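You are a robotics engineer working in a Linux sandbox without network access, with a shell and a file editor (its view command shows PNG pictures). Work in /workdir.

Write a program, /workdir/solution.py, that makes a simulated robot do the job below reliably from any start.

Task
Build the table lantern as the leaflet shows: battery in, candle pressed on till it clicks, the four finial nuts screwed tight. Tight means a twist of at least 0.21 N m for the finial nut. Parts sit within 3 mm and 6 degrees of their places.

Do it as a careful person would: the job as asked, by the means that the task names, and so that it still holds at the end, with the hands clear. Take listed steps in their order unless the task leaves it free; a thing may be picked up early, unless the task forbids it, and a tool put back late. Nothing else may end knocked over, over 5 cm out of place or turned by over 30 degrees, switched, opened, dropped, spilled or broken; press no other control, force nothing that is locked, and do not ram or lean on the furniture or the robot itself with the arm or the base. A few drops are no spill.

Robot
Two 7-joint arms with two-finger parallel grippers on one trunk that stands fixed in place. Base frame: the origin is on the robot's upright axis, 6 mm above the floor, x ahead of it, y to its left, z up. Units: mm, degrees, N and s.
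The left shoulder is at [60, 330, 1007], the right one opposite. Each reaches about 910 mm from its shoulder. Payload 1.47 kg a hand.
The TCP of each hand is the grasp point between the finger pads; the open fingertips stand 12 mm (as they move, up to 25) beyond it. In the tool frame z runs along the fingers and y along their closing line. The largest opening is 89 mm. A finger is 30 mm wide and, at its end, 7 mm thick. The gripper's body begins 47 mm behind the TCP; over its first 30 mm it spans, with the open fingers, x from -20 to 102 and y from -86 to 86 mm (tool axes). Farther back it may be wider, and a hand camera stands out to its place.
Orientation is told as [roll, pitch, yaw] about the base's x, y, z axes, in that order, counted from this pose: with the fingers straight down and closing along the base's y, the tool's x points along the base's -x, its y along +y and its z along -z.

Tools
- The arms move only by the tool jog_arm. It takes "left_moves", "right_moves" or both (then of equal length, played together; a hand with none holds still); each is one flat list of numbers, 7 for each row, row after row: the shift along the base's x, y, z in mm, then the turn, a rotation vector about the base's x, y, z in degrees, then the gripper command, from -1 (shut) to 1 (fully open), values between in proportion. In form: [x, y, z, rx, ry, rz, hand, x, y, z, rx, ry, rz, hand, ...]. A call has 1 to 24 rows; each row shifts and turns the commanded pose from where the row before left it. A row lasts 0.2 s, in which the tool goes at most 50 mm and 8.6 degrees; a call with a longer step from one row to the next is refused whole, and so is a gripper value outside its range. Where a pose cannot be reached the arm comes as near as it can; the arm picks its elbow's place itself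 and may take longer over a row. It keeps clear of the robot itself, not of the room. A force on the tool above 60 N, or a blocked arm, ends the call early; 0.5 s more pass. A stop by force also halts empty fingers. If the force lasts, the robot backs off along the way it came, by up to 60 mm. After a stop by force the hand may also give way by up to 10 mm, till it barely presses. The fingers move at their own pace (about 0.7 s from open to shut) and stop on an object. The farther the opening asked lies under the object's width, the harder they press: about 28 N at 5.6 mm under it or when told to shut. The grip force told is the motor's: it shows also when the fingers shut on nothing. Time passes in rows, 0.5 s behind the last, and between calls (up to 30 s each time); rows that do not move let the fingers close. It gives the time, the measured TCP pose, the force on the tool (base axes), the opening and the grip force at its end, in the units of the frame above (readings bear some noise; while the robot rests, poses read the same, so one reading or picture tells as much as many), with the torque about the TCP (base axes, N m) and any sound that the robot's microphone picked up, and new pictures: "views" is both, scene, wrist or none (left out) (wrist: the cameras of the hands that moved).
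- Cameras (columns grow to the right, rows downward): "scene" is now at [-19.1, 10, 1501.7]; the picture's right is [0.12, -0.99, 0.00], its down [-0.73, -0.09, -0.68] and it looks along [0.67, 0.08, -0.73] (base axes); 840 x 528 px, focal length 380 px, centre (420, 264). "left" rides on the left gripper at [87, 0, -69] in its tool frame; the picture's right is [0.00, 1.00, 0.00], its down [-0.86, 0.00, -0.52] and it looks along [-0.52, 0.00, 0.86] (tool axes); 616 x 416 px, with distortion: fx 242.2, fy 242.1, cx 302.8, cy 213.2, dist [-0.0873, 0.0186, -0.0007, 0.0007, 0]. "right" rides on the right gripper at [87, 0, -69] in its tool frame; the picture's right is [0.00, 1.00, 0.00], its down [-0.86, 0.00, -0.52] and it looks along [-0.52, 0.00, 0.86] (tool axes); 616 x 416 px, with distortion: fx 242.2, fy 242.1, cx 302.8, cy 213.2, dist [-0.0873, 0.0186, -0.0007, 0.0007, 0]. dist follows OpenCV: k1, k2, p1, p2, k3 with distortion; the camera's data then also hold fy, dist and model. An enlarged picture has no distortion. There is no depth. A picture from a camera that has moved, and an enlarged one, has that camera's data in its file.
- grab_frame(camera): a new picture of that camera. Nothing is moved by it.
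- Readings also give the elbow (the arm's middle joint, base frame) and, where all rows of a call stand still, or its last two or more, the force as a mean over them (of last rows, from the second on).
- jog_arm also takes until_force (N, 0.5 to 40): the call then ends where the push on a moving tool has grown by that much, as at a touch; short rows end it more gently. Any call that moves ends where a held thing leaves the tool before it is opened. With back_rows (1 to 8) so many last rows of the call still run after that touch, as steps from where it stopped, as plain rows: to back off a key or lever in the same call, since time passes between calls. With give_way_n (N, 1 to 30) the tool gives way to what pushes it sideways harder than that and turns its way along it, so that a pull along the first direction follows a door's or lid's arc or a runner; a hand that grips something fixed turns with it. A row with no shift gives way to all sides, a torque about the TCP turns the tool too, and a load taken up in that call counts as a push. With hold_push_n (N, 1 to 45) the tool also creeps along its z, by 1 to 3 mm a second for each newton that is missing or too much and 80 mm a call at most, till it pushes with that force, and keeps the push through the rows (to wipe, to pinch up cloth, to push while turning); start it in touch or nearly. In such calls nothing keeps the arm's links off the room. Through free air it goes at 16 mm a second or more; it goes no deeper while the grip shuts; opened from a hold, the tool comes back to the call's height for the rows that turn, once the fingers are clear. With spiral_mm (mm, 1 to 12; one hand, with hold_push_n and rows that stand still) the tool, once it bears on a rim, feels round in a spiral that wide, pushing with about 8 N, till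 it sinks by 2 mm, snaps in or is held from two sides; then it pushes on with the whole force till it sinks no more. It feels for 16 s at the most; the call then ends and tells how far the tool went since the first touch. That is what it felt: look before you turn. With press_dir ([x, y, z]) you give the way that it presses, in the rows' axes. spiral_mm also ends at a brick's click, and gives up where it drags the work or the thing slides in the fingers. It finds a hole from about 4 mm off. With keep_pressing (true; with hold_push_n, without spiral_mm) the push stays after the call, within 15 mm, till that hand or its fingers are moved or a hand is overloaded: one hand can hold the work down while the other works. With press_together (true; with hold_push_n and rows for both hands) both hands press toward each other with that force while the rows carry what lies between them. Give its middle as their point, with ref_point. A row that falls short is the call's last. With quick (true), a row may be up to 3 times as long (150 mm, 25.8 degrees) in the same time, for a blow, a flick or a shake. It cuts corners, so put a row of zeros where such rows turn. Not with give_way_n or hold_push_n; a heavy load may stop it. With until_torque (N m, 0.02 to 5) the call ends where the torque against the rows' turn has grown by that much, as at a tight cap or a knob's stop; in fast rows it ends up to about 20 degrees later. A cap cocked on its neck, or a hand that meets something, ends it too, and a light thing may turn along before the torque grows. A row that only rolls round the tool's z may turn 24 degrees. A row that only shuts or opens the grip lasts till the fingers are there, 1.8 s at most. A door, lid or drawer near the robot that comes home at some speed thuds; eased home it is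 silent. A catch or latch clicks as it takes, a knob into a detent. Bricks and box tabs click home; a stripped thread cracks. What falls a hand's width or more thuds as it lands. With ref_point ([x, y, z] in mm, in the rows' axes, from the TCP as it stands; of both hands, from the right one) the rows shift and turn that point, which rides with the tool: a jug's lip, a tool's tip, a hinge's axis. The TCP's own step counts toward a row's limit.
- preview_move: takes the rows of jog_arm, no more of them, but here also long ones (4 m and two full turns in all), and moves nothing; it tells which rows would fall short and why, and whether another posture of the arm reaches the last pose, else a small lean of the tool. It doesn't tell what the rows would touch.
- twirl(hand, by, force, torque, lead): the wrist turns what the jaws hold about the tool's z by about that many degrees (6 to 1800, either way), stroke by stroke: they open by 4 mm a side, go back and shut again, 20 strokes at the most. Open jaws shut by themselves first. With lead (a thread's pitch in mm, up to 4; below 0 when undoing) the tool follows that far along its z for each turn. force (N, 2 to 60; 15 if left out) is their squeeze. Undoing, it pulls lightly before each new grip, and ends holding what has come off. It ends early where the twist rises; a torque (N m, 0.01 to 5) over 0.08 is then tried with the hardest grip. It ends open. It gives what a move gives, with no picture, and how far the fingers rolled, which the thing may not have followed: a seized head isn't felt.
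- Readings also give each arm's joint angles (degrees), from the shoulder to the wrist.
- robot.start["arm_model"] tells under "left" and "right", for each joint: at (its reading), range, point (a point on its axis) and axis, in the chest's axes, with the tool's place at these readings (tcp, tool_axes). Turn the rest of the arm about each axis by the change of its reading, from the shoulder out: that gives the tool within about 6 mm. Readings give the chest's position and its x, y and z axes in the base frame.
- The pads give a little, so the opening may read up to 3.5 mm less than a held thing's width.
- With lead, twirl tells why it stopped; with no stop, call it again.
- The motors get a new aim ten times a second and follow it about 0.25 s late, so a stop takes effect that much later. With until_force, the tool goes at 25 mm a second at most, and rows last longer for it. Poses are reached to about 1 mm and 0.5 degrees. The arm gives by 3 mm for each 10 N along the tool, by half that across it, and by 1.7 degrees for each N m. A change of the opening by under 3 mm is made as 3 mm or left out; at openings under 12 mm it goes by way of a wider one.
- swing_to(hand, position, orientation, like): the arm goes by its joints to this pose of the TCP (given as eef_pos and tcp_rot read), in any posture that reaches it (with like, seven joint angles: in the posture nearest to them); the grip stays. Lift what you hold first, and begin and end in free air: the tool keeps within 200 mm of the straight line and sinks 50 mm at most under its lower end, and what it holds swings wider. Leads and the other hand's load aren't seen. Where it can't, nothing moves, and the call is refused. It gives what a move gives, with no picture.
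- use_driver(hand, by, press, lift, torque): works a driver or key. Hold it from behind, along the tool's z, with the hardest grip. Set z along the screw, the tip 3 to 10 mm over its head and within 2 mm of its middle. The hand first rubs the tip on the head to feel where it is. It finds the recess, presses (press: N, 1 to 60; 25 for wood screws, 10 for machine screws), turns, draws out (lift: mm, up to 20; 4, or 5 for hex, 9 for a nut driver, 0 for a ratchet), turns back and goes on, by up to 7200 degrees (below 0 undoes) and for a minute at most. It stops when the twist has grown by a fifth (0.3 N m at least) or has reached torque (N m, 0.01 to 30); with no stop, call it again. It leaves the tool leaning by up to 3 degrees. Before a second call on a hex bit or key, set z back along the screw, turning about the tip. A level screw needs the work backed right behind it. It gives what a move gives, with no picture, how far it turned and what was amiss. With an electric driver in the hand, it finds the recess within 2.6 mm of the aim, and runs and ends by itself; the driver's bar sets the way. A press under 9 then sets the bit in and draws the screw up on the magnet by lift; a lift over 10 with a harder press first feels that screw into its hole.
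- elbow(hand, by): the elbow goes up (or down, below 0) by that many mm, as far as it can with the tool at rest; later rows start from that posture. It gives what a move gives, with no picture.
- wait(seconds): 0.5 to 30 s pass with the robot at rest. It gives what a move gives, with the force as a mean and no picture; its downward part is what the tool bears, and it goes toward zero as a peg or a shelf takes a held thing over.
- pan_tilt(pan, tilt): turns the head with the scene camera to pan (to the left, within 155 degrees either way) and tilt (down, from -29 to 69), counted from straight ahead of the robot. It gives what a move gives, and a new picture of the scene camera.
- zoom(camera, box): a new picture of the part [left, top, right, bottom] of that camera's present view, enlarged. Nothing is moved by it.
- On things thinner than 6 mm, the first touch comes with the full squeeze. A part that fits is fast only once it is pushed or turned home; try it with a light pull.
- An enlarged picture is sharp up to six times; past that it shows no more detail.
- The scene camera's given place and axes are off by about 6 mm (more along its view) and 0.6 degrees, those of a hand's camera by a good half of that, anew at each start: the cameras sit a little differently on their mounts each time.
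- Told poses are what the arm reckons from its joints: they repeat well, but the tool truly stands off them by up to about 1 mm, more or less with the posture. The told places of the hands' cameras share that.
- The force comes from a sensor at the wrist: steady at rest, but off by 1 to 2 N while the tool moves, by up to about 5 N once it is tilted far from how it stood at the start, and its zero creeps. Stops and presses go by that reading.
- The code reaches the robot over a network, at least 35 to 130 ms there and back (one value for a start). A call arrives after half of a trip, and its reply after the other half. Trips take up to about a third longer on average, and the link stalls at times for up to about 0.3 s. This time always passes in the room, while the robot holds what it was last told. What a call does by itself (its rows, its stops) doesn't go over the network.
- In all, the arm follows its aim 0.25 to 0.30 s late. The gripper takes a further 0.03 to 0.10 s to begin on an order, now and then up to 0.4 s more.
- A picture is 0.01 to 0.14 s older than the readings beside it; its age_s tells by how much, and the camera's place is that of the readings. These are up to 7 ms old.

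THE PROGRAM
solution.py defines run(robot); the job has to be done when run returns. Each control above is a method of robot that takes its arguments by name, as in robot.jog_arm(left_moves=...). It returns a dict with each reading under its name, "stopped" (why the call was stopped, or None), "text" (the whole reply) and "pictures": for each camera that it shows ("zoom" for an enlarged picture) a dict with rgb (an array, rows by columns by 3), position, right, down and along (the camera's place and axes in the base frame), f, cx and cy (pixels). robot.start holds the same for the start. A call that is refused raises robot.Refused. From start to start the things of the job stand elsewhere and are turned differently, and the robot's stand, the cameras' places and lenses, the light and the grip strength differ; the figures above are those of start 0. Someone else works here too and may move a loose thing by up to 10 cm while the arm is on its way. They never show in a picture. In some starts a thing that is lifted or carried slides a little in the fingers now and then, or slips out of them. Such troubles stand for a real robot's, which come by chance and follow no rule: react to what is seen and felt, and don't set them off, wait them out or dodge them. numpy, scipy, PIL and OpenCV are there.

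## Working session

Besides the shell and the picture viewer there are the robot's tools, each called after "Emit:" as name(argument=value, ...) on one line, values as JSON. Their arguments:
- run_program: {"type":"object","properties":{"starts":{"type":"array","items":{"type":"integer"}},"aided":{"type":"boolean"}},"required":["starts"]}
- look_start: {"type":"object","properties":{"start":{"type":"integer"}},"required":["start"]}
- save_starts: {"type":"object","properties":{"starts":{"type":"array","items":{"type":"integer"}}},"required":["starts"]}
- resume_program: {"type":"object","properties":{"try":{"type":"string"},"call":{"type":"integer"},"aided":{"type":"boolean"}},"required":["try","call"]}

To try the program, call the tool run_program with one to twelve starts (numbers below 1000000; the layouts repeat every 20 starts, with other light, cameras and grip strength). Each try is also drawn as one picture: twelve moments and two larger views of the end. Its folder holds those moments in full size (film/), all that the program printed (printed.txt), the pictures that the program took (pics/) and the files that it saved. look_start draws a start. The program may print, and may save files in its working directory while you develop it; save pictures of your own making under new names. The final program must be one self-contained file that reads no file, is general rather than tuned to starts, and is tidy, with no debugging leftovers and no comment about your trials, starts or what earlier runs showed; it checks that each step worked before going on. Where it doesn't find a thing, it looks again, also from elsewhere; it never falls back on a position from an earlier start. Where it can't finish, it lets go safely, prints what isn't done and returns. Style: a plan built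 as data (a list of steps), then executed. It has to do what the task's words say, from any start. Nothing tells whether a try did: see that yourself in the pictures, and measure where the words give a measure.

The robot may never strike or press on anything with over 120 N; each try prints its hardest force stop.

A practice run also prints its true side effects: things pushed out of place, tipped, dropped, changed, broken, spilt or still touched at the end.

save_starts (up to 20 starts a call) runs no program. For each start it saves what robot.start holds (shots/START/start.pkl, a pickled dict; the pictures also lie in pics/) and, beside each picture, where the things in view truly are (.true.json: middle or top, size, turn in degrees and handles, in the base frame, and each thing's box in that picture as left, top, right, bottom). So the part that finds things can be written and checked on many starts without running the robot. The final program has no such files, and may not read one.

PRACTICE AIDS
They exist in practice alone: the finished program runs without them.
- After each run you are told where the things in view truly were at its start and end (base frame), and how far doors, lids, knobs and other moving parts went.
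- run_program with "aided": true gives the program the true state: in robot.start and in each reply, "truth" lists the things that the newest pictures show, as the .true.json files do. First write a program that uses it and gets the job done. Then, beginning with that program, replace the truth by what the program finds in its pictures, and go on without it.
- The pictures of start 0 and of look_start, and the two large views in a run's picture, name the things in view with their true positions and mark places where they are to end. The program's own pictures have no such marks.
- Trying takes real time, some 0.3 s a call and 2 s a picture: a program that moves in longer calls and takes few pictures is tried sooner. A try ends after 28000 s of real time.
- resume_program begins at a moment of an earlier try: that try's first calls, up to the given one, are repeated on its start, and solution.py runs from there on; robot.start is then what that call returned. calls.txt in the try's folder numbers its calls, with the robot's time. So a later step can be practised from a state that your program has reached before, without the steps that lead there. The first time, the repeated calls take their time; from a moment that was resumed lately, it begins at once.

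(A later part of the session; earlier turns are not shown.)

```bash
cd /workdir/dev; cat src/00_head.py src/20_kit.py src/40_robot.py src/50_job.py
```

```text
"""Builds the table lantern of the leaflet.

Every part is found by fitting its shape to the edges in the cameras' pictures. The job is a list of
steps (PLAN); each step is checked by sight and touch before the next one begins.
"""
import copy
import heapq
import itertools
from dataclasses import dataclass
from functools import cached_property, lru_cache

import cv2
import numpy as np
from numpy.linalg import inv, norm
from scipy.linalg import block_diag
from scipy.ndimage import gaussian_filter, map_coordinates
from scipy.spatial import cKDTree
from scipy.spatial.transform import Rotation

CORNERS = [(1, 1), (1, -1), (-1, -1), (-1, 1)]


# ---------------------------------------------------------------- the kit

ROD = 52.0          # the rods stand this far from the base's middle lines
PLATE = 10.0        # thickness of the tray and of the rack


def base_shape():
    shape = Shape(4).block(149, 149, 4, 25.7).rectangle(146.6, 146.6, 30).solid((-73.3, -73.3, 0), (73.3, 73.3, 30))
    shape.include(Shape(2).lathe([(18.5, 30, 0.5), (18.5, 36.5, 1)]).ring(15.5, 36.5))
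    for i, j in CORNERS:
        shape.rectangle(23.1, 23.1, 30, i * ROD, j * ROD, 0.5)
        shape.lathe([(3, 30, 0), (3, 187, 0), (2, 188, 0.5)], i * ROD, j * ROD)
    return shape


def post_shape():
    shape = Shape(3).rectangle(7.2, 7.2, 140).solid((-4.3, -4.3, 0), (4.3, 4.3, 140))
    for i, j in CORNERS:
        shape.block(7.6, 7.6, 0, 140, i * 7.15, j * 7.15, foot=1)
    shape.edges[np.abs(shape.edges[:, 5]) > 0.5, 6] = 0.25
    return shape


def board_shape(height):
    shape = Shape(3).block(91, 5, 0, height, foot=1)
    shape.edges[np.abs(shape.edges[:, 4]) > 0.5, 6] = 3
    return shape


def panel_shape():
    shape = board_shape(99)
    for y in (-2.5, 2.5):
        shape.loop([(37.5 * i, y, 49.5 + 43.5 * j) for i, j in CORNERS], 0.6)
    return shape


def frame_shape():
    shape = Shape(3).rectangle(136, 136, 0, weight=0.5).rectangle(136, 136, 10).ring(34.5, 10)
    quarter = Shape(3).line((68, 68, 0), (68, 68, 10)).ring(3.8, 10, ROD, ROD)
    for x, y in ((34.5, -68), (31, 15), (24.4, 24.4), (15, 31)):
        quarter.solid((x, y, 0), (68, 68, 10))
    for yaw in range(0, 360, 90):
        shape.include(quarter, turn(z=yaw))
    return shape


def tray_shape():
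    shape = Shape(5).block(279, 298, 0, PLATE, 5.5, -0.5)
    fittings = Shape(5).block(140, 9, PLATE, PLATE + 8, -57.6, 35).block(140, 9, PLATE, PLATE + 8, -57.6, 118)
    fittings.edges[:, 6] = 0
    for x, y in PINS:
        fittings.lathe([(2.5, PLATE, 0), (2.5, PLATE + 32, 0)], x, y)
    return shape.include(fittings)


def rack_shape():
    shape = Shape(5).block(218, 249, 0, PLATE)
    for x, side in itertools.product(SLOTS, (-1, 1)):
        shape.include(Shape(12).block(6, 226, PLATE, PLATE + 10, x + 6.25 * side, foot=0))
    return shape


@dataclass(eq=False)
class Kind:
    """A kind of part. Heights count from its underside; a board's x runs along its length."""
    name: str
    shape: Shape
    fold: int           # how many turns about its upright axis leave it as it was (0: it is round)
    store: str          # "tray" or "rack"
    homes: list         # where the kit keeps it in that store
    seats: list         # where it belongs on the base
    gates: tuple        # heights over the seat at which it enters what guides it
    width: float        # between the pads
    play: float         # how much wider the fingers come and go
    tips: float         # height of the fingertips that hold it
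    shoulder: float     # height up to which the pads bear on it
    leans: tuple        # leans of the tool with which it may be seated
    grips: tuple = ((0, 0, 0),)     # offsets of the grips
    fall: float = 0     # how far it may slide down by itself where the hand cannot follow
    topples: bool = False
    likenesses: tuple = ()          # turns after which it has nearly the same outline

    @property
    def height(self):
        return self.shape.corners[-1, 2]

    @cached_property
    def turns(self):
        return [turn(z=angle) for angle in range(0, 360, 360 // (self.fold or 12))]

    @cached_property
    def symmetries(self):
        """The turns that leave it as it was; all but the round parts are the same upside down."""
        return self.turns + [self.inverted @ spin for spin in self.turns if self.fold]

    @cached_property
    def faces(self):
        """Where the pads may bear: a frame with its y along the closing line, spots between the pads, the least bite."""
        half = self.shape.corners[-1, 0] * (self.fold > 0)
        xs, zs = np.linspace(-half, half, 1 + int(half / 1.5)), np.linspace(0, self.shoulder, 31)
        faces = [(np.eye(4), np.array([(x, 0, z) for x in xs for z in zs]), 6 if self.store == "rack" else 3)]
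        if self.store == "rack" and self.height < 60:
            faces.append((shift(z=self.height / 2) @ turn(x=90), np.array([(x, y, self.height / 2) for x in xs for y in (-2.5, 2.5)]), 1.5))
        return faces if self.topples or self.store == "rack" else []

    def width_along(self, axis):
        return self.width if abs(axis[2]) < 0.5 else self.height

    @property
    def tumbled(self):
        """How far its pose may be off after a fall."""
        swing = np.degrees(5 / norm(np.ptp(self.shape.corners, axis=0) / 2))
        return 5, 5, 5, swing, swing, 10 * (self.fold > 0)

    @property
    def inverted(self):
        return turn_at(self.height / 2, x=180)

    def lying(self, yaw):
        """Its pose on its side, with its top toward yaw."""
        return turn(z=yaw) @ shift(-self.height / 2, 0, self.width / 2) @ turn(y=90) @ turn(z=90)


SLOTS = (-75, -25, 25, 75)
PINS = [(x, y) for x in (-104.1, -39.1) for y in (-95, -30)]
RODS = [(ROD, -ROD), (ROD, ROD), (-ROD, -ROD), (-ROD, ROD)]
SIDES = [(ROD, 0, 90), (0, ROD, 0), (0, -ROD, 0), (-ROD, 0, 90)]

BASE = base_shape()
TABLE = Shape(40).block(600, 1400, -30, 0, x=300)
TRAY = tray_shape()
RACK = rack_shape()
BATTERY = Kind("battery", Shape(2).lathe([(15, 0, 0.7), (15, 20, 1)]).ring(5, 21), 0,
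               "tray", [shift(117.4, 14.5, PLATE)], [shift(z=30)],
               gates=(6.5,), width=30, play=12, tips=8, shoulder=20, leans=(0, 5, 10), topples=True,
               likenesses=(turn_at(10, y=180),))
CANDLE = Kind("candle", Shape(2).lathe([(22.5, 0, 0.7), (22.5, 55, 1)]).lathe([(1.5, 55, 0), (5, 64.5, 0), (0.6, 79, 0)]), 0,
              "tray", [shift(52.4, 14.5, PLATE)], [shift(z=30)],
              gates=(6.5,), width=45, play=13, tips=26, shoulder=55, leans=(0, 5, 10), topples=True,
              likenesses=(turn_at(27.5, y=180),))
POST = Kind("post", post_shape(), 4,
            "tray", [shift(x, y, PLATE) for x, y in PINS], [shift(x, y, 26) for x, y in RODS],
            gates=(162, 149, 4), width=22, play=16, tips=110, shoulder=140, leans=(0, 5, 10, 15, 20, 25), topples=True,
            likenesses=(turn(z=22), turn(z=45), turn(z=68)))
SKIRT = Kind("skirt board", board_shape(36), 2,
             "rack", [upright(x, 62, PLATE, 90) for x in SLOTS], [upright(x, y, 30, yaw) for x, y, yaw in SIDES],
             gates=(136,), width=5, play=15, tips=20, shoulder=36, leans=(0, 4, 8), grips=((11, 0, 0),), fall=62)
PANEL = Kind("lattice panel", panel_shape(), 2,
             "rack", [upright(x, -62, PLATE, 90) for x in SLOTS], [upright(x, y, 66, yaw) for x, y, yaw in SIDES],
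             gates=(100,), width=5, play=15, tips=78, shoulder=99, leans=(0, 5, 10, 15, 20, 25),
             likenesses=(turn_at(49.5, y=90),))
FRAME = Kind("top frame", frame_shape(), 4,
             "tray", [shift(-57.6, 78, PLATE + 8)], [shift(z=166)],
             gates=(22, 9), width=35, play=19, tips=-4, shoulder=10, leans=(0, 5),
             grips=tuple((0, y, z) for z in (0, 5.5) for y in (51, -51)))
NUT = Kind("finial nut", Shape(1.5).lathe([(11.5, 0, 0.7), (11.5, 15, 1), (6, 18.5, 0), (7.5, 22, 1), (2, 28, 1)]), 0,
           "tray", [shift(x, y, PLATE) for x in (41.4, 101.4) for y in (-116, -56)], [shift(x, y, 176) for x, y in RODS],
           gates=(12,), width=23, play=13, tips=3, shoulder=15, leans=(0, 5, 10, 15, 20), topples=True,
           likenesses=(turn_at(14, y=180), turn_at(7.5, y=180)))
ROOF = Kind("roof", Shape(3).lathe([(33.5, 0, 0.5), (33.5, 8, 0), (45, 8, 0.7), (45, 10.5, 1), (8, 28, 0), (11, 28, 0.6), (11, 44, 1)]), 0,
            "tray", [shift(92.4, 102, PLATE)], [shift(z=168)],
            gates=(8,), width=22, play=16, tips=29.5, shoulder=44, leans=(0, 4, 8, 12))
KINDS = [BATTERY, CANDLE, POST, SKIRT, PANEL, FRAME, NUT, ROOF]
NUB = BATTERY.shape.between((-6, -6, 20.5), (6, 6, 22))


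def stocked(store, shape):
    """The tray or the rack with all its parts at home, as one shape."""
    whole = Shape().include(shape)
    for kind in KINDS:
        for home in kind.homes if kind.store == store else []:
            whole.include(kind.shape, home)
    return whole


class Part(Body):
    def __init__(self, kind, pose):
        super().__init__(kind.shape, pose)
        self.kind = kind

    @property
    def stands(self):
        return tilt_of(self.pose) < (15 if self.kind.store == "rack" and abs(self.pose[2, 0]) < 0.06 else 4.5)

    @property
    def freedom(self):
        """How far its pose may be off while it rests; boards lean a little in their slots."""
        if not self.stands:
            return np.multiply(self.kind.tumbled, 0.3)
        return 4, 4, 0.5, 3 * (self.kind.store == "rack"), 0, 5 * (self.kind.fold > 0)

    @property
    def swing(self):
        return 5 * (self.kind.fold > 0 or not self.stands)

    @property
    def straightened(self):
        return upright(*self.place, yaw_of(self.pose)) if self.stands else self.pose
# ---------------------------------------------------------------- the robot: hands and cameras

MARGIN = 8.0        # mm of stretch that an arm always keeps in hand
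ROLL_LIMIT = 155.0
TILT_LIMIT = 100.0
TRUNK = 200.0       # the wrists stay at least this far ahead
OPEN = 89.0


class Setback(Exception):
    """Something did not work; the step may be tried again."""


class Impasse(Exception):
    """The job cannot go on."""


class Link:
    """The robot's controls, keeping the newest readings and what was heard."""

    def __init__(self, robot):
        self.robot, self.reading, self.sounds = robot, dict(robot.start), []

    def __call__(self, control, **arguments):
        try:
            reply = getattr(self.robot, control)(**arguments)
        except self.robot.Refused as refusal:
            raise Setback(f"{control} was refused: {refusal}") from refusal
        self.reading.update(reply)
        self.sounds += [str(reply["heard"])] if reply.get("heard") else []
        return reply


def fingertips(opening):
    """How far the fingertips stand beyond the TCP."""
    return np.sqrt(55 ** 2 - (opening / 2 - 8.6) ** 2) - 30


@lru_cache
def hand_shape(opening, with_camera=True):
    shape, tip, half = Shape(5), fingertips(opening), opening / 2
    for side in (-1, 1):
        shape.block(32, 7, tip - 9, tip, 0, side * (half + 3.5)).block(32, 13.5, tip - 41, tip - 9, 0, side * (half + 6.75))
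        shape.block(28, 24, -47, tip - 39, 0, side * (half + 14)).block(28, 30, -70, -35, 0, side * (40 + 0.36 * opening))
    shape.block(50, 104, -90, -47).block(63, 104, -125, -90).block(76, 104, -160, -125).block(26, 28, -122, -84, -43)
    shape.lathe([(50, -300, 1), (50, -160, 1)])
    if with_camera:
        shape.block(34, 28, -100, -67, 94).block(30, 16, -116, -90, 70).block(30, 16, -133, -107, 45)
    return shape


FOREARM = Shape(10).lathe([(55, -50, 1), (55, 300, 1)])


def pointing(yaw, lean=0.0):
    """The tool pointing down with its camera toward yaw, the fingers leaning that way by lean."""
    return turn(z=yaw) @ turn(y=-lean) @ DOWN


def lean_of(pose):
    """The rotation vector that tips a tool from straight down to this pose's direction."""
    axis = np.cross(-UP, pose[:3, 2])
    return axis / max(norm(axis), 1e-9) * tilt_of(pose @ DOWN)


class Hand:
    def __init__(self, link, side):
        self.link, self.side = link, side
        model = link.reading["arm_model"][side]
        joints, axis = np.array(model["point"]), np.array(model["tool_axes"][2])
        self.shoulder = joints[0] + link.reading["chest position"]
        self.length = norm(joints[3] - joints[0]) + norm(joints[5] - joints[3])
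        self.wrist_back = (model["tcp"] - joints[5]) @ axis
        self.wrist_aside = norm(np.cross(model["tcp"] - joints[5], axis))
        outside = np.sign(self.shoulder[1])
        self.parking = shift(*self.shoulder + (350, outside * 100, 90)) @ pointing(outside * 110, -33)
        self.camera = Camera(link, side, self)
        self.asked, self.tare = OPEN, np.zeros(3)
        self.load, self.hold = None, None
        self.failures = []      # poses at which this hand has had no luck

    @property
    def pose(self):
        pose = shift(*self.link.reading[self.side + "_eef_pos"])
        pose[:3, :3] = Rotation.from_euler("xyz", self.link.reading[self.side + "_tcp_rot"], degrees=True).as_matrix()
        return pose @ turn(y=180)

    @property
    def opening(self):
        return self.link.reading[self.side + "_grip_width"]

    @property
    def force(self):
        return np.array(self.link.reading[self.side + "_contact_force"])

    @property
    def torque(self):
        return np.array(self.link.reading[self.side + "_wrist_torque"])

    def body(self, pose=None, opening=None, with_camera=True):
        shape = hand_shape(int(round(self.opening if opening is None else opening)), with_camera)
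        return Body(shape, self.pose if pose is None else pose)

    def forearm(self, pose):
        """About where the wrist and the forearm are at this pose of the tool."""
        aside = np.cross(pose[:3, 2], carry(turn(z=self.outward(pose[:3, 3])), (0, 1, 0)))
        wrist = carry(pose, (0, 0, -self.wrist_back)) - self.wrist_aside * aside
        way = self.shoulder - wrist + np.sqrt(max(self.length ** 2 - norm(self.shoulder - wrist) ** 2, 0)) * UP
        return Body(FOREARM, upright(*wrist, heading(way)) @ turn(y=np.degrees(np.arccos(way[2] / norm(way)))))

    def outward(self, place):
        return heading(np.asarray(place)[:2] - self.shoulder[:2])

    def slack(self, pose):
        """How much farther the arm could stretch at this pose."""
        wrist = (pose[:3, 3] - self.shoulder) @ pose[:3, :3] - (0, 0, self.wrist_back)
        return self.length - np.hypot(wrist[2], norm(wrist[:2]) - self.wrist_aside)

    def roll(self, pose):
        """About the last joint's angle: 0 where the camera stands on the side away from the shoulder."""
        return wrap(yaw_of(turn(*-lean_of(pose)) @ pose) - self.outward(pose[:3, 3]))

    def reaches(self, pose):
        """Whether the arm can take this pose. The more the tool leans, the less it can roll."""
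        tilt = tilt_of(pose @ DOWN)
        if tilt > TILT_LIMIT or self.slack(pose) < MARGIN or carry(pose, (0, 0, -self.wrist_back))[0] < TRUNK:
< truncated lines 347-484 >
...s usual posture at the side, from where its camera overlooks the table."""
        angles = Rotation.from_matrix((self.parking @ turn(y=180))[:3, :3]).as_euler("xyz", degrees=True)
        self.link("swing_to", hand=self.side, position=self.parking[:3, 3].tolist(), orientation=angles.tolist(),
                  like=[-27, -15, 0, 110, 0, 85, 0])


def stretch(start, end, pace=40.0):
    """Poses on the straight way after start, up to end; none where the two are the same."""
    step = step_between(start, end)
    count = int(np.ceil(norm(step[:3]) / pace - 1e-6))
    return [stepped(start, step * (index + 1) / count) for index in range(count)]


class Camera:
    def __init__(self, link, name, hand=None):
        self.link, self.name, self.hand = link, name, hand
        self.mount = Unknown(spread=(3, 3, 3, 0.35, 0.35, 0.35) if hand else (5, 5, 8, 0.6, 0.6, 0.6))
        self.note(link.reading["pictures"][name])

    def note(self, picture):
        self.focal, self.centre = picture["f"], np.array([picture["cx"], picture["cy"]])
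        self.size = np.array(np.shape(picture["rgb"])[1::-1])
        self.bend = picture.get("dist", (0, 0))[:2]
        self.seat = inv(self.hand.pose) @ camera_pose(picture) if self.hand else camera_pose(picture)

    def parked(self):
        """This camera with a mount error of its own, which takes up how the parked arm stands off its told pose."""
        camera = copy.copy(self)
        camera.mount = Unknown(self.mount.pose, (1, 1, 1, 0.2, 0.2, 0.2))
        return camera

    def view(self, points, screens, margin):
        """An enlarged picture of the points, with margin mm around them."""
        pose = (self.hand.pose @ self.seat if self.hand else self.seat) @ self.mount.pose
        seen = carry(inv(pose), points)
        depth = np.maximum(seen[:, 2:], 30)
        flat = np.clip(np.r_[seen[:, :2] - margin, seen[:, :2] + margin] / np.r_[depth, depth], -1.3, 1.3)
        square = (flat ** 2).sum(1, keepdims=True)
        pixels = self.centre + self.focal * flat * (1 + self.bend[0] * square + self.bend[1] * square ** 2)
        pixels = np.clip(pixels, 0, self.size)
        half = self.size / 2 * np.clip((np.ptp(pixels, axis=0) / self.size).max(), 1 / 6, 0.9)
        middle = np.clip((pixels.min(0) + pixels.max(0)) / 2, half, self.size - half)
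        reply = self.link("zoom", camera=self.name, box=np.r_[middle - half, middle + half].tolist())
        return View(reply["pictures"]["zoom"], self.mount, screens)
# ---------------------------------------------------------------- what is known about the table

SEEN, CLEARLY_SEEN = 0.45, 0.6              # least support for a thing to count as seen
STANDING = (5, 5, 0.5, 0, 0, 5)             # spread of a thing that stands at a known height
SAG = (0.4, 0.4, 0.4, 0.05, 0.05, 0.05)     # spread of a hand's camera about its told pose
FAR_SAG = (0.8, 0.8, 0.8, 0, 0, 0)          # and of a camera that watches from afar
TABLE_SEARCH = upright(700, 0, 740)         # middle of the room in which the kit is first looked for
EDGE, WHOLE_EDGE = (Shape(4).line((0, -half, 0), (0, half, 0)) for half in (110, 400))


class Job:
    def __init__(self, robot):
        self.link = Link(robot)
        self.hands = [Hand(self.link, side) for side in ("left", "right")]
        self.head = Camera(self.link, "scene")
        self.watchers = [self.head]
        self.table, self.lantern, self.stores = None, None, {}
        self.loose, self.lost, self.seated = [], [], []
        self.busy, self.way = None, None

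    def things(self, but=None):
        return [thing for thing in (self.table, self.lantern, *self.stores.values(), *self.loose) if thing not in (None, but)]

    def pieces(self):
        """The things with the lantern taken apart, so that each is of one colour."""
        seated = [Body(kind.shape, self.lantern.pose @ seat) for kind, seat in self.seated]
        return [*self.things(self.lantern), Body(BASE, self.lantern.pose), *seated]

    def vacant(self, places):
        return np.min([thing.gaps(np.add(places, 3 * UP)) for thing in self.things()], axis=0) > 1

    def admits(self, body):
        """Whether there is room for the body among the things."""
        return self.vacant(0.8 * carry(body.pose, body.shape.skin) + 0.2 * body.middle).mean() > 0.85

    def lose(self, part):
        self.loose.remove(part)
        self.lost.append(part)

    def hands_for(self, place):
        return sorted(self.hands, key=lambda hand: norm(place - hand.shoulder))

    def use(self, hand):
        """Makes this the working hand, with the other one out of its way."""
        if self.busy is not hand:
            self.rest()
        self.busy = hand
        return hand

    def rest(self):
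        if self.busy:
            self.busy.cross(self.busy.parking, self.things())
            self.busy.park()
            self.busy.grip(OPEN)
            self.busy = None

    def turn_head(self, pan):
        self.head.note(self.link("pan_tilt", pan=pan, tilt=48)["pictures"]["scene"])

    def look(self, camera, points, margin=8.0):
        screens = [hand.body(with_camera=hand is not camera.hand) for hand in self.hands if hand in (camera.hand, self.busy)]
        return camera.view(points, screens, margin)

    def views(self, points, margin=12.0):
        """Pictures of the points from the working hand, the head and the parked hands."""
        self.link("wait", seconds=0.5)
        near = [self.look(self.busy.camera, points, margin)] if self.busy else []
        far = [self.look(camera, points, margin + 15) for camera in self.watchers if camera is self.head or camera.hand is not self.busy]
        for view in far:
            view.sag.expect(FAR_SAG)
        return near + far

    def look_from(self, hand, target, distance, yaw, lean):
        """Brings the hand's camera to look at the target from this distance."""
        focus = carry(hand.camera.seat, (0, 0, distance))
        self.use(hand).travel(hand.eased(shift(*target) @ pointing(yaw, lean) @ shift(*-focus), focus), self.things())
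        self.link("wait", seconds=0.5)


def patch(middle, depth, width):
    """The corners of a level rectangle about this pose."""
    return carry(middle, [(depth / 2 * i, width / 2 * j, 0) for i, j in CORNERS])


def discover(job, shape, name):
    """Finds a large thing anywhere on the table with the head camera."""
    for pan, swing in ((0, 30), (15, 90), (-15, 180)):
        if pan:
            job.turn_head(pan)
        middle = TABLE_SEARCH if job.table is None else upright(*TABLE_SEARCH[:2, 3], job.table.place[2])
        view = job.look(job.head, patch(middle, 500, 1160))
        poses = [middle @ turn(z=yaw) for yaw in range(-swing, swing + 1, 6)]
        for _, pose in search([view], shape, poses, (240, 540), 6, keep=3):
            body = Body(shape, pose)
            if track([job.look(job.head, body.corners, 20)], body, [], 12, 6, (5, 5, 2, 0, 0, 5)) > SEEN:
                return body
    raise Setback(f"the {name} was not found")


def survey(job):
    """Finds the base, the tray, the rack and the table's near edge."""
    for hand in job.hands:
        hand.park()
    job.turn_head(0)
    job.lantern = base = discover(job, BASE, "base")
    hand = job.use(job.hands[0])
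    from_head = job.look(job.head, base.corners, 20)
    hand.travel(shift(*(base.place + (-200, 60, 330))) @ pointing(-20, 45), [])
    job.look_from(hand, base.place + 60 * UP, 400, hand.outward(base.place), 50)
    from_hand = job.look(hand.camera, base.corners, 40)
    before = base.pose
    if track([from_hand], base, [], 45, 4, (9, 9, 15, 0, 0, 5), rises=(-20, -10, 0, 10, 20)) < SEEN:
        raise Setback("the hand's camera does not see the base")
    job.head.mount.pose = inv(from_head.told) @ shift(*base.place - before[:3, 3]) @ from_head.pose
    fit([from_hand, from_head], [base.expect((3, 3, 3, 0, 0, 2))], cameras=[job.head])
    job.table = Body(TABLE, find_edge(job, hand))
    job.rest()
    for store, shape in (("tray", TRAY), ("rack", RACK)):
        job.stores[store] = discover(job, stocked(store, shape), store)


def find_edge(job, hand):
    """The table's near edge: the first long line on the way from the base to the robot."""
    for back in (270, 340):
        edge = shift(*job.lantern.place * (1, 0.5, 1) - (back, 0, 0))
        job.look_from(hand, edge[:3, 3], 400, 0, 10)
        view = job.look(hand.camera, patch(edge, 220, 240))
        lines = search([view], EDGE, [edge @ turn(z=yaw) for yaw in range(-12, 13)], (100, 0.5), 2, keep=8)
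        lines = [pose for score, pose in lines if score > 0.6]
        if lines:
            return max(lines, key=lambda pose: pose[0, 3])
    raise Setback("the table's edge was not found")


def relocate(job, body, name):
    """Brings the pose of the lantern, the tray or the rack up to date, wherever it has gone."""
    before, trials = upright(*body.place[:2], job.table.place[2], yaw_of(body.pose)), []
    for reach, swing in ((12, 6), (36, 18), (130, 45)):
        body.pose = before
        trials.append((track(job.views(body.corners, reach), body, job.things(), reach, swing, STANDING), body.pose))
        agreed = len(trials) > 1 and norm(step_between(trials[-2][1], body.pose)) < 3
        if trials[-1][0] > (SEEN if agreed else CLEARLY_SEEN):
            break
    share, body.pose = max(trials, key=lambda trial: trial[0])
    if share < SEEN:
        body.pose = before
        raise Setback(f"the {name} was not found")


# ---------------------------------------------------------------- drawing the base within reach

TRAIL = 0.0042      # degrees by which the base swings round for each mm of pull and mm of lever


def choose_workplace(job):
    """Near the table's edge, between the arms and clear of the tray and the rack."""
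    places = []
    for y in range(-60, 101, 5):
        x = max(carry(job.table.pose, (0, y + side - job.table.place[1], 0))[0] for side in (-75, 75)) + 80
        pose = upright(max(x, 560), y, job.table.place[2])
        places.append((Body(BASE, pose).gap(job.stores.values(), 30) - abs(y - 10) / 2, pose))
    return max(places, key=lambda place: place[0])[1]


def rod_grasp(job, rod, pull):
    """A hand and a pose from which to pinch this rod and pull it, so low down that the base does not tip."""
    options = []
    for hand, yaw, lean in itertools.product(job.hands, range(-45, 46, 15), (62, 68)):
        pose = shift(*rod) @ pointing(yaw, lean) @ shift(z=-10)
        back = carry(turn(z=yaw), (-55, 0, 15))
        stations = [shift(*offset) @ pose for offset in (0 * back, back, pull, pull + back)]
        if all(hand.reaches(station) for station in stations):
            room = min(hand.body(station, 35).gap(job.things(job.lantern), 25) for station in stations)
            room = min(room, hand.body(pose, 35).gap([job.lantern], 25) + 15)
            options.append((room + 6 * (hand is job.busy) - abs(yaw) / 15 - lean / 6, room, hand, pose, back))
    _, room, hand, pose, back = max(options, key=lambda option: option[0], default=(0, 0, None, None, None))
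    if room < 5:
        raise Setback("no hand can get at the base")
    return job.use(hand), pose, back


def draw_base(job):
    """Walks the base to the workplace, pulling its two near rods in turn."""
    lantern, workplace, height = job.lantern, choose_workplace(job), 70
    for _ in range(24):
        relocate(job, lantern, "base")
        square = upright(*lantern.place, wrap(yaw_of(lantern.pose), 90))
        near = [(-ROD, ROD, height), (-ROD, -ROD, height)]
        rods = carry(square, near)
        lags = (carry(workplace, near) - rods) * (1, 1, 0)
        first, second = np.argsort(-norm(lags, axis=1))
        if norm(lags[first]) < 9:
            lantern.pose = square
            job.rest()
            return
        pull = lags[first] * min(1, 1 - (norm(lags[second]) - 36) / norm(lags[first]))
        hand, pose, back = rod_grasp(job, rods[first], pull)
        hand.grip(35)
        if norm(hand.pose[:3, 3] - pose[:3, 3]) < 160 and hand.pose[0, 3] < pose[0, 3] - 20:
            hand.follow([shift(*back) @ pose], 25)
        else:
            hand.travel(shift(*back) @ pose, job.things())
        if hand.follow([pose], 12, until_force=5):
            height = min(height + 4, 82)
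        else:
            hand.grip(0)
            if 3 < hand.opening < 9:
                hand.move(pull, 10)
                swing = TRAIL * np.cross(rods[first] - lantern.place, pull)[2]
                lantern.pose = shift(*rods[first] + pull) @ turn(z=swing) @ shift(*-rods[first]) @ lantern.pose
            hand.grip(35)
        hand.move(back, 20)
    raise Setback("the base does not come to the workplace")


def calibrate(job):
    """Learns how the three cameras sit on their mounts from several views of the base, the tray and the rack."""
    lantern, views = job.lantern, []
    for hand, (store, whole) in zip(job.hands, job.stores.items()):
        job.look_from(hand, whole.place + 30 * UP, 380, hand.outward(whole.place), 25)
        of_store, of_base = job.look(hand.camera, whole.corners, 20), []
        for roll, lean, distance in ((-100, 8, 290), (100, 8, 290), (0, 8, 290), (0, 60, 330)):
            job.look_from(hand, lantern.place + 70 * UP, distance, hand.outward(lantern.place) + roll, lean)
            of_base += [job.look(hand.camera, points) for points in (lantern.corners, lantern.corners[::2])]
            of_base[-1].sag = of_base[-2].sag.expect(SAG)
        fit(of_base, [lantern.expect((4, 4, 4, 0, 0, 2))], job.things(), slack=6, cameras=[hand.camera])
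        if support(of_base, lantern) < SEEN:
            hand.camera.mount.pose = np.eye(4)
            raise Setback("the base is not where it was")
        whole.pose = upright(*whole.place[:2], lantern.place[2], yaw_of(whole.pose))
        if track([of_store], whole, [lantern], 16, 2, STANDING) < SEEN:
            raise Setback(f"the {store} is not where it was")
        of_store.sag.expect(SAG)
        views += [*of_base, of_store]
    job.rest()
    bodies = [lantern, *job.stores.values()]
    job.watchers = [job.head] + [hand.camera.parked() for hand in job.hands]
    for camera in job.watchers:
        from_afar = [job.look(camera, body.corners, 15) for body in bodies]
        fit(from_afar, [body.hold_fixed() for body in bodies], slack=8 if camera is job.head else 4, cameras=[camera])
        views += from_afar
    cameras = job.watchers + [hand.camera for hand in job.hands]
    fit(views, [body.expect((2, 2, 1, 0, 0, 1)) for body in bodies], slack=2, cameras=cameras)
    edge = Body(WHOLE_EDGE, shift(z=lantern.place[2] - job.table.place[2]) @ job.table.pose, (4, 0, 0, 0, 0, 0.7))
    fit([job.look(camera, edge.corners, 15) for camera in job.watchers], [edge], slack=6)
    job.table.pose = edge.pose
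    job.stores["tray"].shape, job.stores["rack"].shape = TRAY, RACK
    job.loose = [Part(kind, job.stores[kind.store].pose @ home) for kind in KINDS for home in kind.homes]
```

```bash
cd /workdir/dev; sed -n 124,266p src/40_robot.py; cat src/55_find.py
```

```text
        """Whether the arm can take this pose. The more the tool leans, the less it can roll."""
        tilt = tilt_of(pose @ DOWN)
        if tilt > TILT_LIMIT or self.slack(pose) < MARGIN or carry(pose, (0, 0, -self.wrist_back))[0] < TRUNK:
            return False
        roll, sideways = self.roll(pose), carry(turn(z=-self.outward(pose[:3, 3])), lean_of(pose))[0]
        return (abs(roll) <= ROLL_LIMIT - 1.3 * max(tilt - 30, 0) and abs(roll + sideways) <= ROLL_LIMIT + 10
                and all(norm(step_between(pose, failure)) > 8 for failure in self.failures))

    def eased(self, pose, pivot):
        """The pose, leaning outward about pivot (tool frame) as far as the arm needs to reach it."""
        point = carry(pose, pivot)
        axis = carry(turn(z=self.outward(point)), (0, -1, 0))
        for _ in range(60):
            if self.slack(pose) >= MARGIN - 1:
                break
            pose = shift(*point) @ turn(*axis) @ shift(*-point) @ pose
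        return pose

    def jog(self, steps, **options):
        """Plays the steps as rows; returns why they were cut short, or None."""
        grip = 2 * self.asked / OPEN - 1
        for first in range(0, len(steps), 24):
            rows = [float(value) for step in steps[first:first + 24] for value in (*step, grip)]
            reply = self.link("jog_arm", **{self.side + "_moves": rows}, **options)
            if self.load is not None:
                self.load.pose = self.pose @ self.hold
                if self.opening < 1.2 or "left the tool" in str(reply["stopped"]):
                    part, self.load = self.load, None
                    raise Setback(f"the {part.kind.name} has slipped out of the fingers")
            if reply["stopped"] or "out of reach" in reply["text"]:
                return reply["stopped"] or "out of reach"
        return None

    def follow(self, poses, pace=45.0, **options):
        """Goes through the poses, by at most pace mm a row."""
        steps = []
        for start, end in zip([self.pose, *poses], poses):
            step = step_between(start, end)
            count = max(1, int(np.ceil(max(norm(step[:3]) / pace, norm(step[3:]) / 8.4))))
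            steps += [step / count] * count
        return self.jog(steps, **options)

    def move(self, offset, pace=45.0, **options):
        return self.follow([shift(*offset) @ self.pose], pace, **options)

    def settle(self, goal, point=(0, 0, 0), tolerance=0.3):
        """Nudges the tool till point (tool frame) stands where the goal puts it.

        The joints move in steps of about a millimetre at the tool, so tiny tilts are tried to land between them."""
        self.jog([np.zeros(6)])
        for attempt in range(8):
            miss = carry(goal, point) - carry(self.pose, point)
            if norm(miss) > 8:
                raise Setback(f"the {self.side} hand does not get to its place")
            if norm(miss[:2]) < tolerance * (1 + attempt / 12) and abs(miss[2]) < 0.9:
                break
            tilt = carry(turn(z=137 * attempt), (0.12, 0, 0)) * (attempt > 1)
            self.jog([np.r_[0.6 * miss, tilt], np.zeros(6)])

    def relax(self):
        """Gives way to what pushes the tool sideways."""
        for _ in range(4):
            push = (self.force - self.tare) * (1, 1, 0)
            if norm(push) < 1.3:
                break
            self.jog([np.r_[0.25 * push * min(1, 5 / norm(push)), 0, 0, 0], np.zeros(6)])

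    def press(self, force, done=lambda: False):
        """Presses straight down, a little harder each time, till it is done or has reached the force; then eases off."""
        for _ in range(30):
            push = self.force - self.tare
            if done() or push[2] > force or norm(self.force) > 54:
                break
            self.jog([np.r_[0.25 * push[:2], -2, 0, 0, 0], np.zeros(6)])
        log("pressed", self.force - self.tare, self.link.sounds)
        for _ in range(4):
            push = self.force - self.tare
            if push[2] > 3:
                self.jog([np.r_[push * (0.2, 0.2, 0.25), 0, 0, 0], np.zeros(6)])

    def grip(self, opening):
        if opening != self.asked:
            self.asked = opening
            self.jog([np.zeros(6)])

    def let_go(self):
        part, self.load = self.load, None
        self.grip(part.kind.width_along(self.hold[1, :3]) + part.kind.play)

    def rise(self, height, **options):
        """Goes straight up to this height, leaning outward where the arm is too short."""
        top = shift(z=max(height - self.pose[2, 3], 5)) @ self.pose
        pivot = np.zeros(3) if self.load is None else self.hold[:3, 3]
        return self.follow([self.eased(pose, pivot) for pose in stretch(self.pose, top, 20)], **options)

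    def course(self, goal):
        """Poses on the straight way to the goal, rolling the way round that the wrist allows."""
        ends = [np.r_[pose[:3, 3], lean_of(pose), self.roll(pose)] for pose in (self.pose, goal)]
        span = ends[1] - ends[0]
        count = int(np.ceil(max(norm(span[:3]) / 40, (norm(span[3:6]) + abs(span[6])) / 7.5, 1)))
        return [shift(*row[:3]) @ turn(*row[3:6]) @ pointing(row[6] + self.outward(row[:3]))
                for row in np.linspace(*ends, count + 1)]

    def cross(self, goal, things, headroom=18.0):
        """Goes up, across and down to the goal, clear of the things, with what it holds; tells whether it got there."""
        course = self.course(goal)
        tops = [carry(thing.pose, thing.shape.skin[::3]) for thing in things if thing is not self.load]
        tops = np.concatenate(tops + [np.zeros((1, 3))])
        moving = self.body().shape.skin[::4]
        pivot = np.zeros(3)
        if self.load is not None:
            moving, pivot = np.r_[moving, carry(self.hold, self.load.shape.skin[::3])], self.hold[:3, 3]
        floor = cKDTree(tops[:, :2])
        height = -np.inf
        for pose in course:
            points = carry(pose, moving)
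            pairs = cKDTree(points[:, :2]).sparse_distance_matrix(floor, 30, output_type="ndarray")
            if len(pairs):
                height = max(height, pose[2, 3] + (tops[pairs["j"], 2] - points[pairs["i"], 2]).max() + headroom)
        raised = [shift(z=max(0, height - pose[2, 3])) @ pose for pose in course]
        way = [*stretch(course[0], raised[0]), *raised[1:], *stretch(raised[-1], goal)]
        stopped = self.follow([self.eased(pose, pivot) for pose in way[:-1]] + [goal])
        if stopped not in (None, "out of reach"):
            raise Setback(f"the {self.side} hand was stopped on its way: {stopped}")
        return norm(step_between(self.pose, goal)) < 5

    def travel(self, goal, things, opening=None):
        """Goes to the goal; where a joint comes to its end, it unfolds the arm at the side and tries anew."""
        if opening not in (None, self.asked):
            lifts = (lift for lift in range(0, 200, 20) if self.body(shift(z=lift) @ self.pose, opening).gap(things, 15) == 15)
            self.rise(self.pose[2, 3] + next(lifts, 200))
            self.grip(opening)
        if not self.cross(goal, things):
            self.cross(self.parking, things)
            self.park()
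            if not self.cross(goal, things):
                self.failures.append(goal)
                raise Setback(f"the {self.side} hand does not get to its place")

    def park(self):
        """Swings into the arm's usual posture at the side, from where its camera overlooks the table."""
        angles = Rotation.from_matrix((self.parking @ turn(y=180))[:3, :3]).as_euler("xyz", degrees=True)
        self.link("swing_to", hand=self.side, position=self.parking[:3, 3].tolist(), orientation=angles.tolist(),
# ---------------------------------------------------------------- finding parts that have been moved or dropped

ROOM = np.array([400.0, 400.0, 260.0])      # the table is searched in rooms of this size
FARTHEST = 870.0                            # and no farther ahead than this
AREAS = [(x, y, 0) for x in (110, 310) for y in (500, 250, 0, -250, -500)]


def floor_under(things, places):
    """The height of what a part at each of the places would rest on; 0 beside the table."""
    floors = np.zeros(len(places))
    for thing in things:
        spots = carry(inv(thing.pose), places)[:, :2]
        for low, high in thing.shape.boxes:
            if (high - low)[:2].min() > 100:
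                over = ((spots > low[:2]) & (spots < high[:2])).all(1)
                floors[over] = np.maximum(floors[over], thing.place[2] + high[2])
    return floors


def bed_down(job, part):
    """Takes the errors of sight out of a fallen part's pose: what is nearly level is level, and it rests on its floor."""
    pose = max((part.pose @ spin for spin in part.kind.symmetries), key=lambda pose: round(pose[2, 2], 1))
    axis = max([*pose[:3, :3].T, *-pose[:3, :3].T], key=lambda axis: axis[2])
    if not part.kind.fold and abs(pose[2, 2]) < 0.997:
        pose = pose @ turn(z=heading(pose[2, :2]))
        axis = pose[:3, 0]
    if norm(axis[:2]) * norm(np.ptp(part.shape.corners, axis=0)) < 3.5:
        pose = shift(*part.middle) @ turn(*np.degrees(np.cross(axis, UP))) @ shift(*-part.middle) @ pose
    skin = carry(pose, part.shape.skin)
    lifts = floor_under(job.things(part), skin) - skin[:, 2]
    part.pose = shift(z=max(lifts[np.abs(lifts) < 3], default=0)) @ pose


def suspects(job, kind, views, area):
    """Lists of poses, one for each place at which the views may show a part of this kind."""
    shape, reach = kind.shape, norm(np.ptp(kind.shape.corners, axis=0)) / 2 + 20
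    if kind.store == "rack":
        restings = [turn(z=yaw_of(job.stores["rack"].pose) + 90) @ turn(x=lean) for lean in (-7, 0, 7)]
    else:
        restings = [np.eye(4)] + [kind.lying(yaw) for yaw in range(0, 360, 20) if kind.topples and not kind.fold]
    poses = [shift(*area + floor * UP) @ pose for floor in (0, PLATE) for pose in restings]
    places = [Body(shape, pose) for _, pose in search(views[-2:], shape, poses, 144, 4, keep=2, admit=job.vacant)]
    corner = np.minimum(area - ROOM * (0.5, 0.5, 0), (FARTHEST - ROOM[0], np.inf, np.inf))
    for place in distinct(shape, fill_room(views, shape, corner, ROOM, 4, breed=False), reach - 10, 6) + places:
        poses = fill_room(views, shape, place.middle - reach, np.full(3, 2 * reach), reach / 40, breed=True)
        poses = [place.pose] + [body.pose for body in distinct(shape, poses, 2.5, 6)]
        yield poses + [pose @ likeness for pose in poses[:3] for likeness in kind.likenesses]


def search_area(job, part, area):
    """Looks for the part about this place, from afar and from above; tells whether it is there."""
    points = np.r_[patch(shift(*area), 300, 300), patch(shift(*area + 60 * UP), 300, 300)]
    hand = job.hands_for(area)[0]
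    job.rest()
    views = job.views(points, 0)
    for roll, lean in ((-70, 10), (0, 25)):
        job.look_from(hand, area + 20 * UP, 380, hand.outward(area) + roll * np.sign(hand.shoulder[1]), lean)
        views.append(job.look(hand.camera, points, 0))
    for view in views:
        view.compare(job.pieces())
    for poses in suspects(job, part.kind, views, area):
        trial = Body(part.shape, poses[0])
        if fit_best(views, trial, poses, job.things(), part.kind.tumbled, 3) > SEEN + 0.03 and job.admits(trial):
            poses += [trial.pose @ likeness for likeness in (np.eye(4), *part.kind.likenesses)]
            closer = job.views(trial.corners) + views[-2:-1]
            if fit_best(closer, trial, poses, job.things(), part.kind.tumbled, 3) > CLEARLY_SEEN and job.admits(trial):
                part.pose = trial.pose
                return True
    return False


def hunt(job, part):
    """Searches the table for a lost part, beginning where it was last."""
    last = np.r_[part.middle[:2], job.table.place[2]]
    areas = sorted(carry(job.table.pose, AREAS), key=lambda area: norm(area - last))
    if not any(search_area(job, part, area) for area in [last, *areas, last]):
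        raise Impasse(f"the {part.kind.name} is nowhere to be found")
    bed_down(job, part)
    job.lost.remove(part)
    job.loose.append(part)


def take_stock(job):
    """Looks where the lantern, the tray and the rack now stand, and finds what is lost."""
    job.rest()
    relocate(job, job.lantern, "lantern")
    for name, store in job.stores.items():
        before, riders = store.pose, [part for part in job.loose if store.gaps([part.place])[0] < 9]
        relocate(job, store, name)
        if store.shape.apart(before, store.pose) < 3:
            store.pose = before
        for part in riders:
            part.pose = store.pose @ inv(before) @ part.pose
    for part in list(job.lost):
        hunt(job, part)


def sight_loose(job, part):
    """Looks closely at a waiting part; it counts as lost if it is not about where it was."""
    before, views = part.pose, job.views(part.corners)
    leans = (-12, -8, -4, 0, 4, 8, 12) if part.stands and part.kind.store == "rack" else (0,)
    fit_best(views, part, [part.straightened @ turn(x=lean) for lean in leans], job.things(), part.freedom, 2)
    if track(views, part, job.things(), 8, part.swing, part.freedom) < SEEN + 0.05:
        part.pose = before
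        job.lose(part)
        raise Setback(f"the {part.kind.name} is not where it was")
    if part.kind is BATTERY:
        nubs = [Body(NUB, pose) for pose in (part.pose, part.pose @ BATTERY.inverted)]
        right, wrong = (support(views[:1], nub) if len(views[0].visible(nub)) else 0.3 for nub in nubs)
        log("nub", right, wrong)
        if wrong > right:
            part.pose = nubs[1].pose
            raise Setback("the battery lies the other way round")
```

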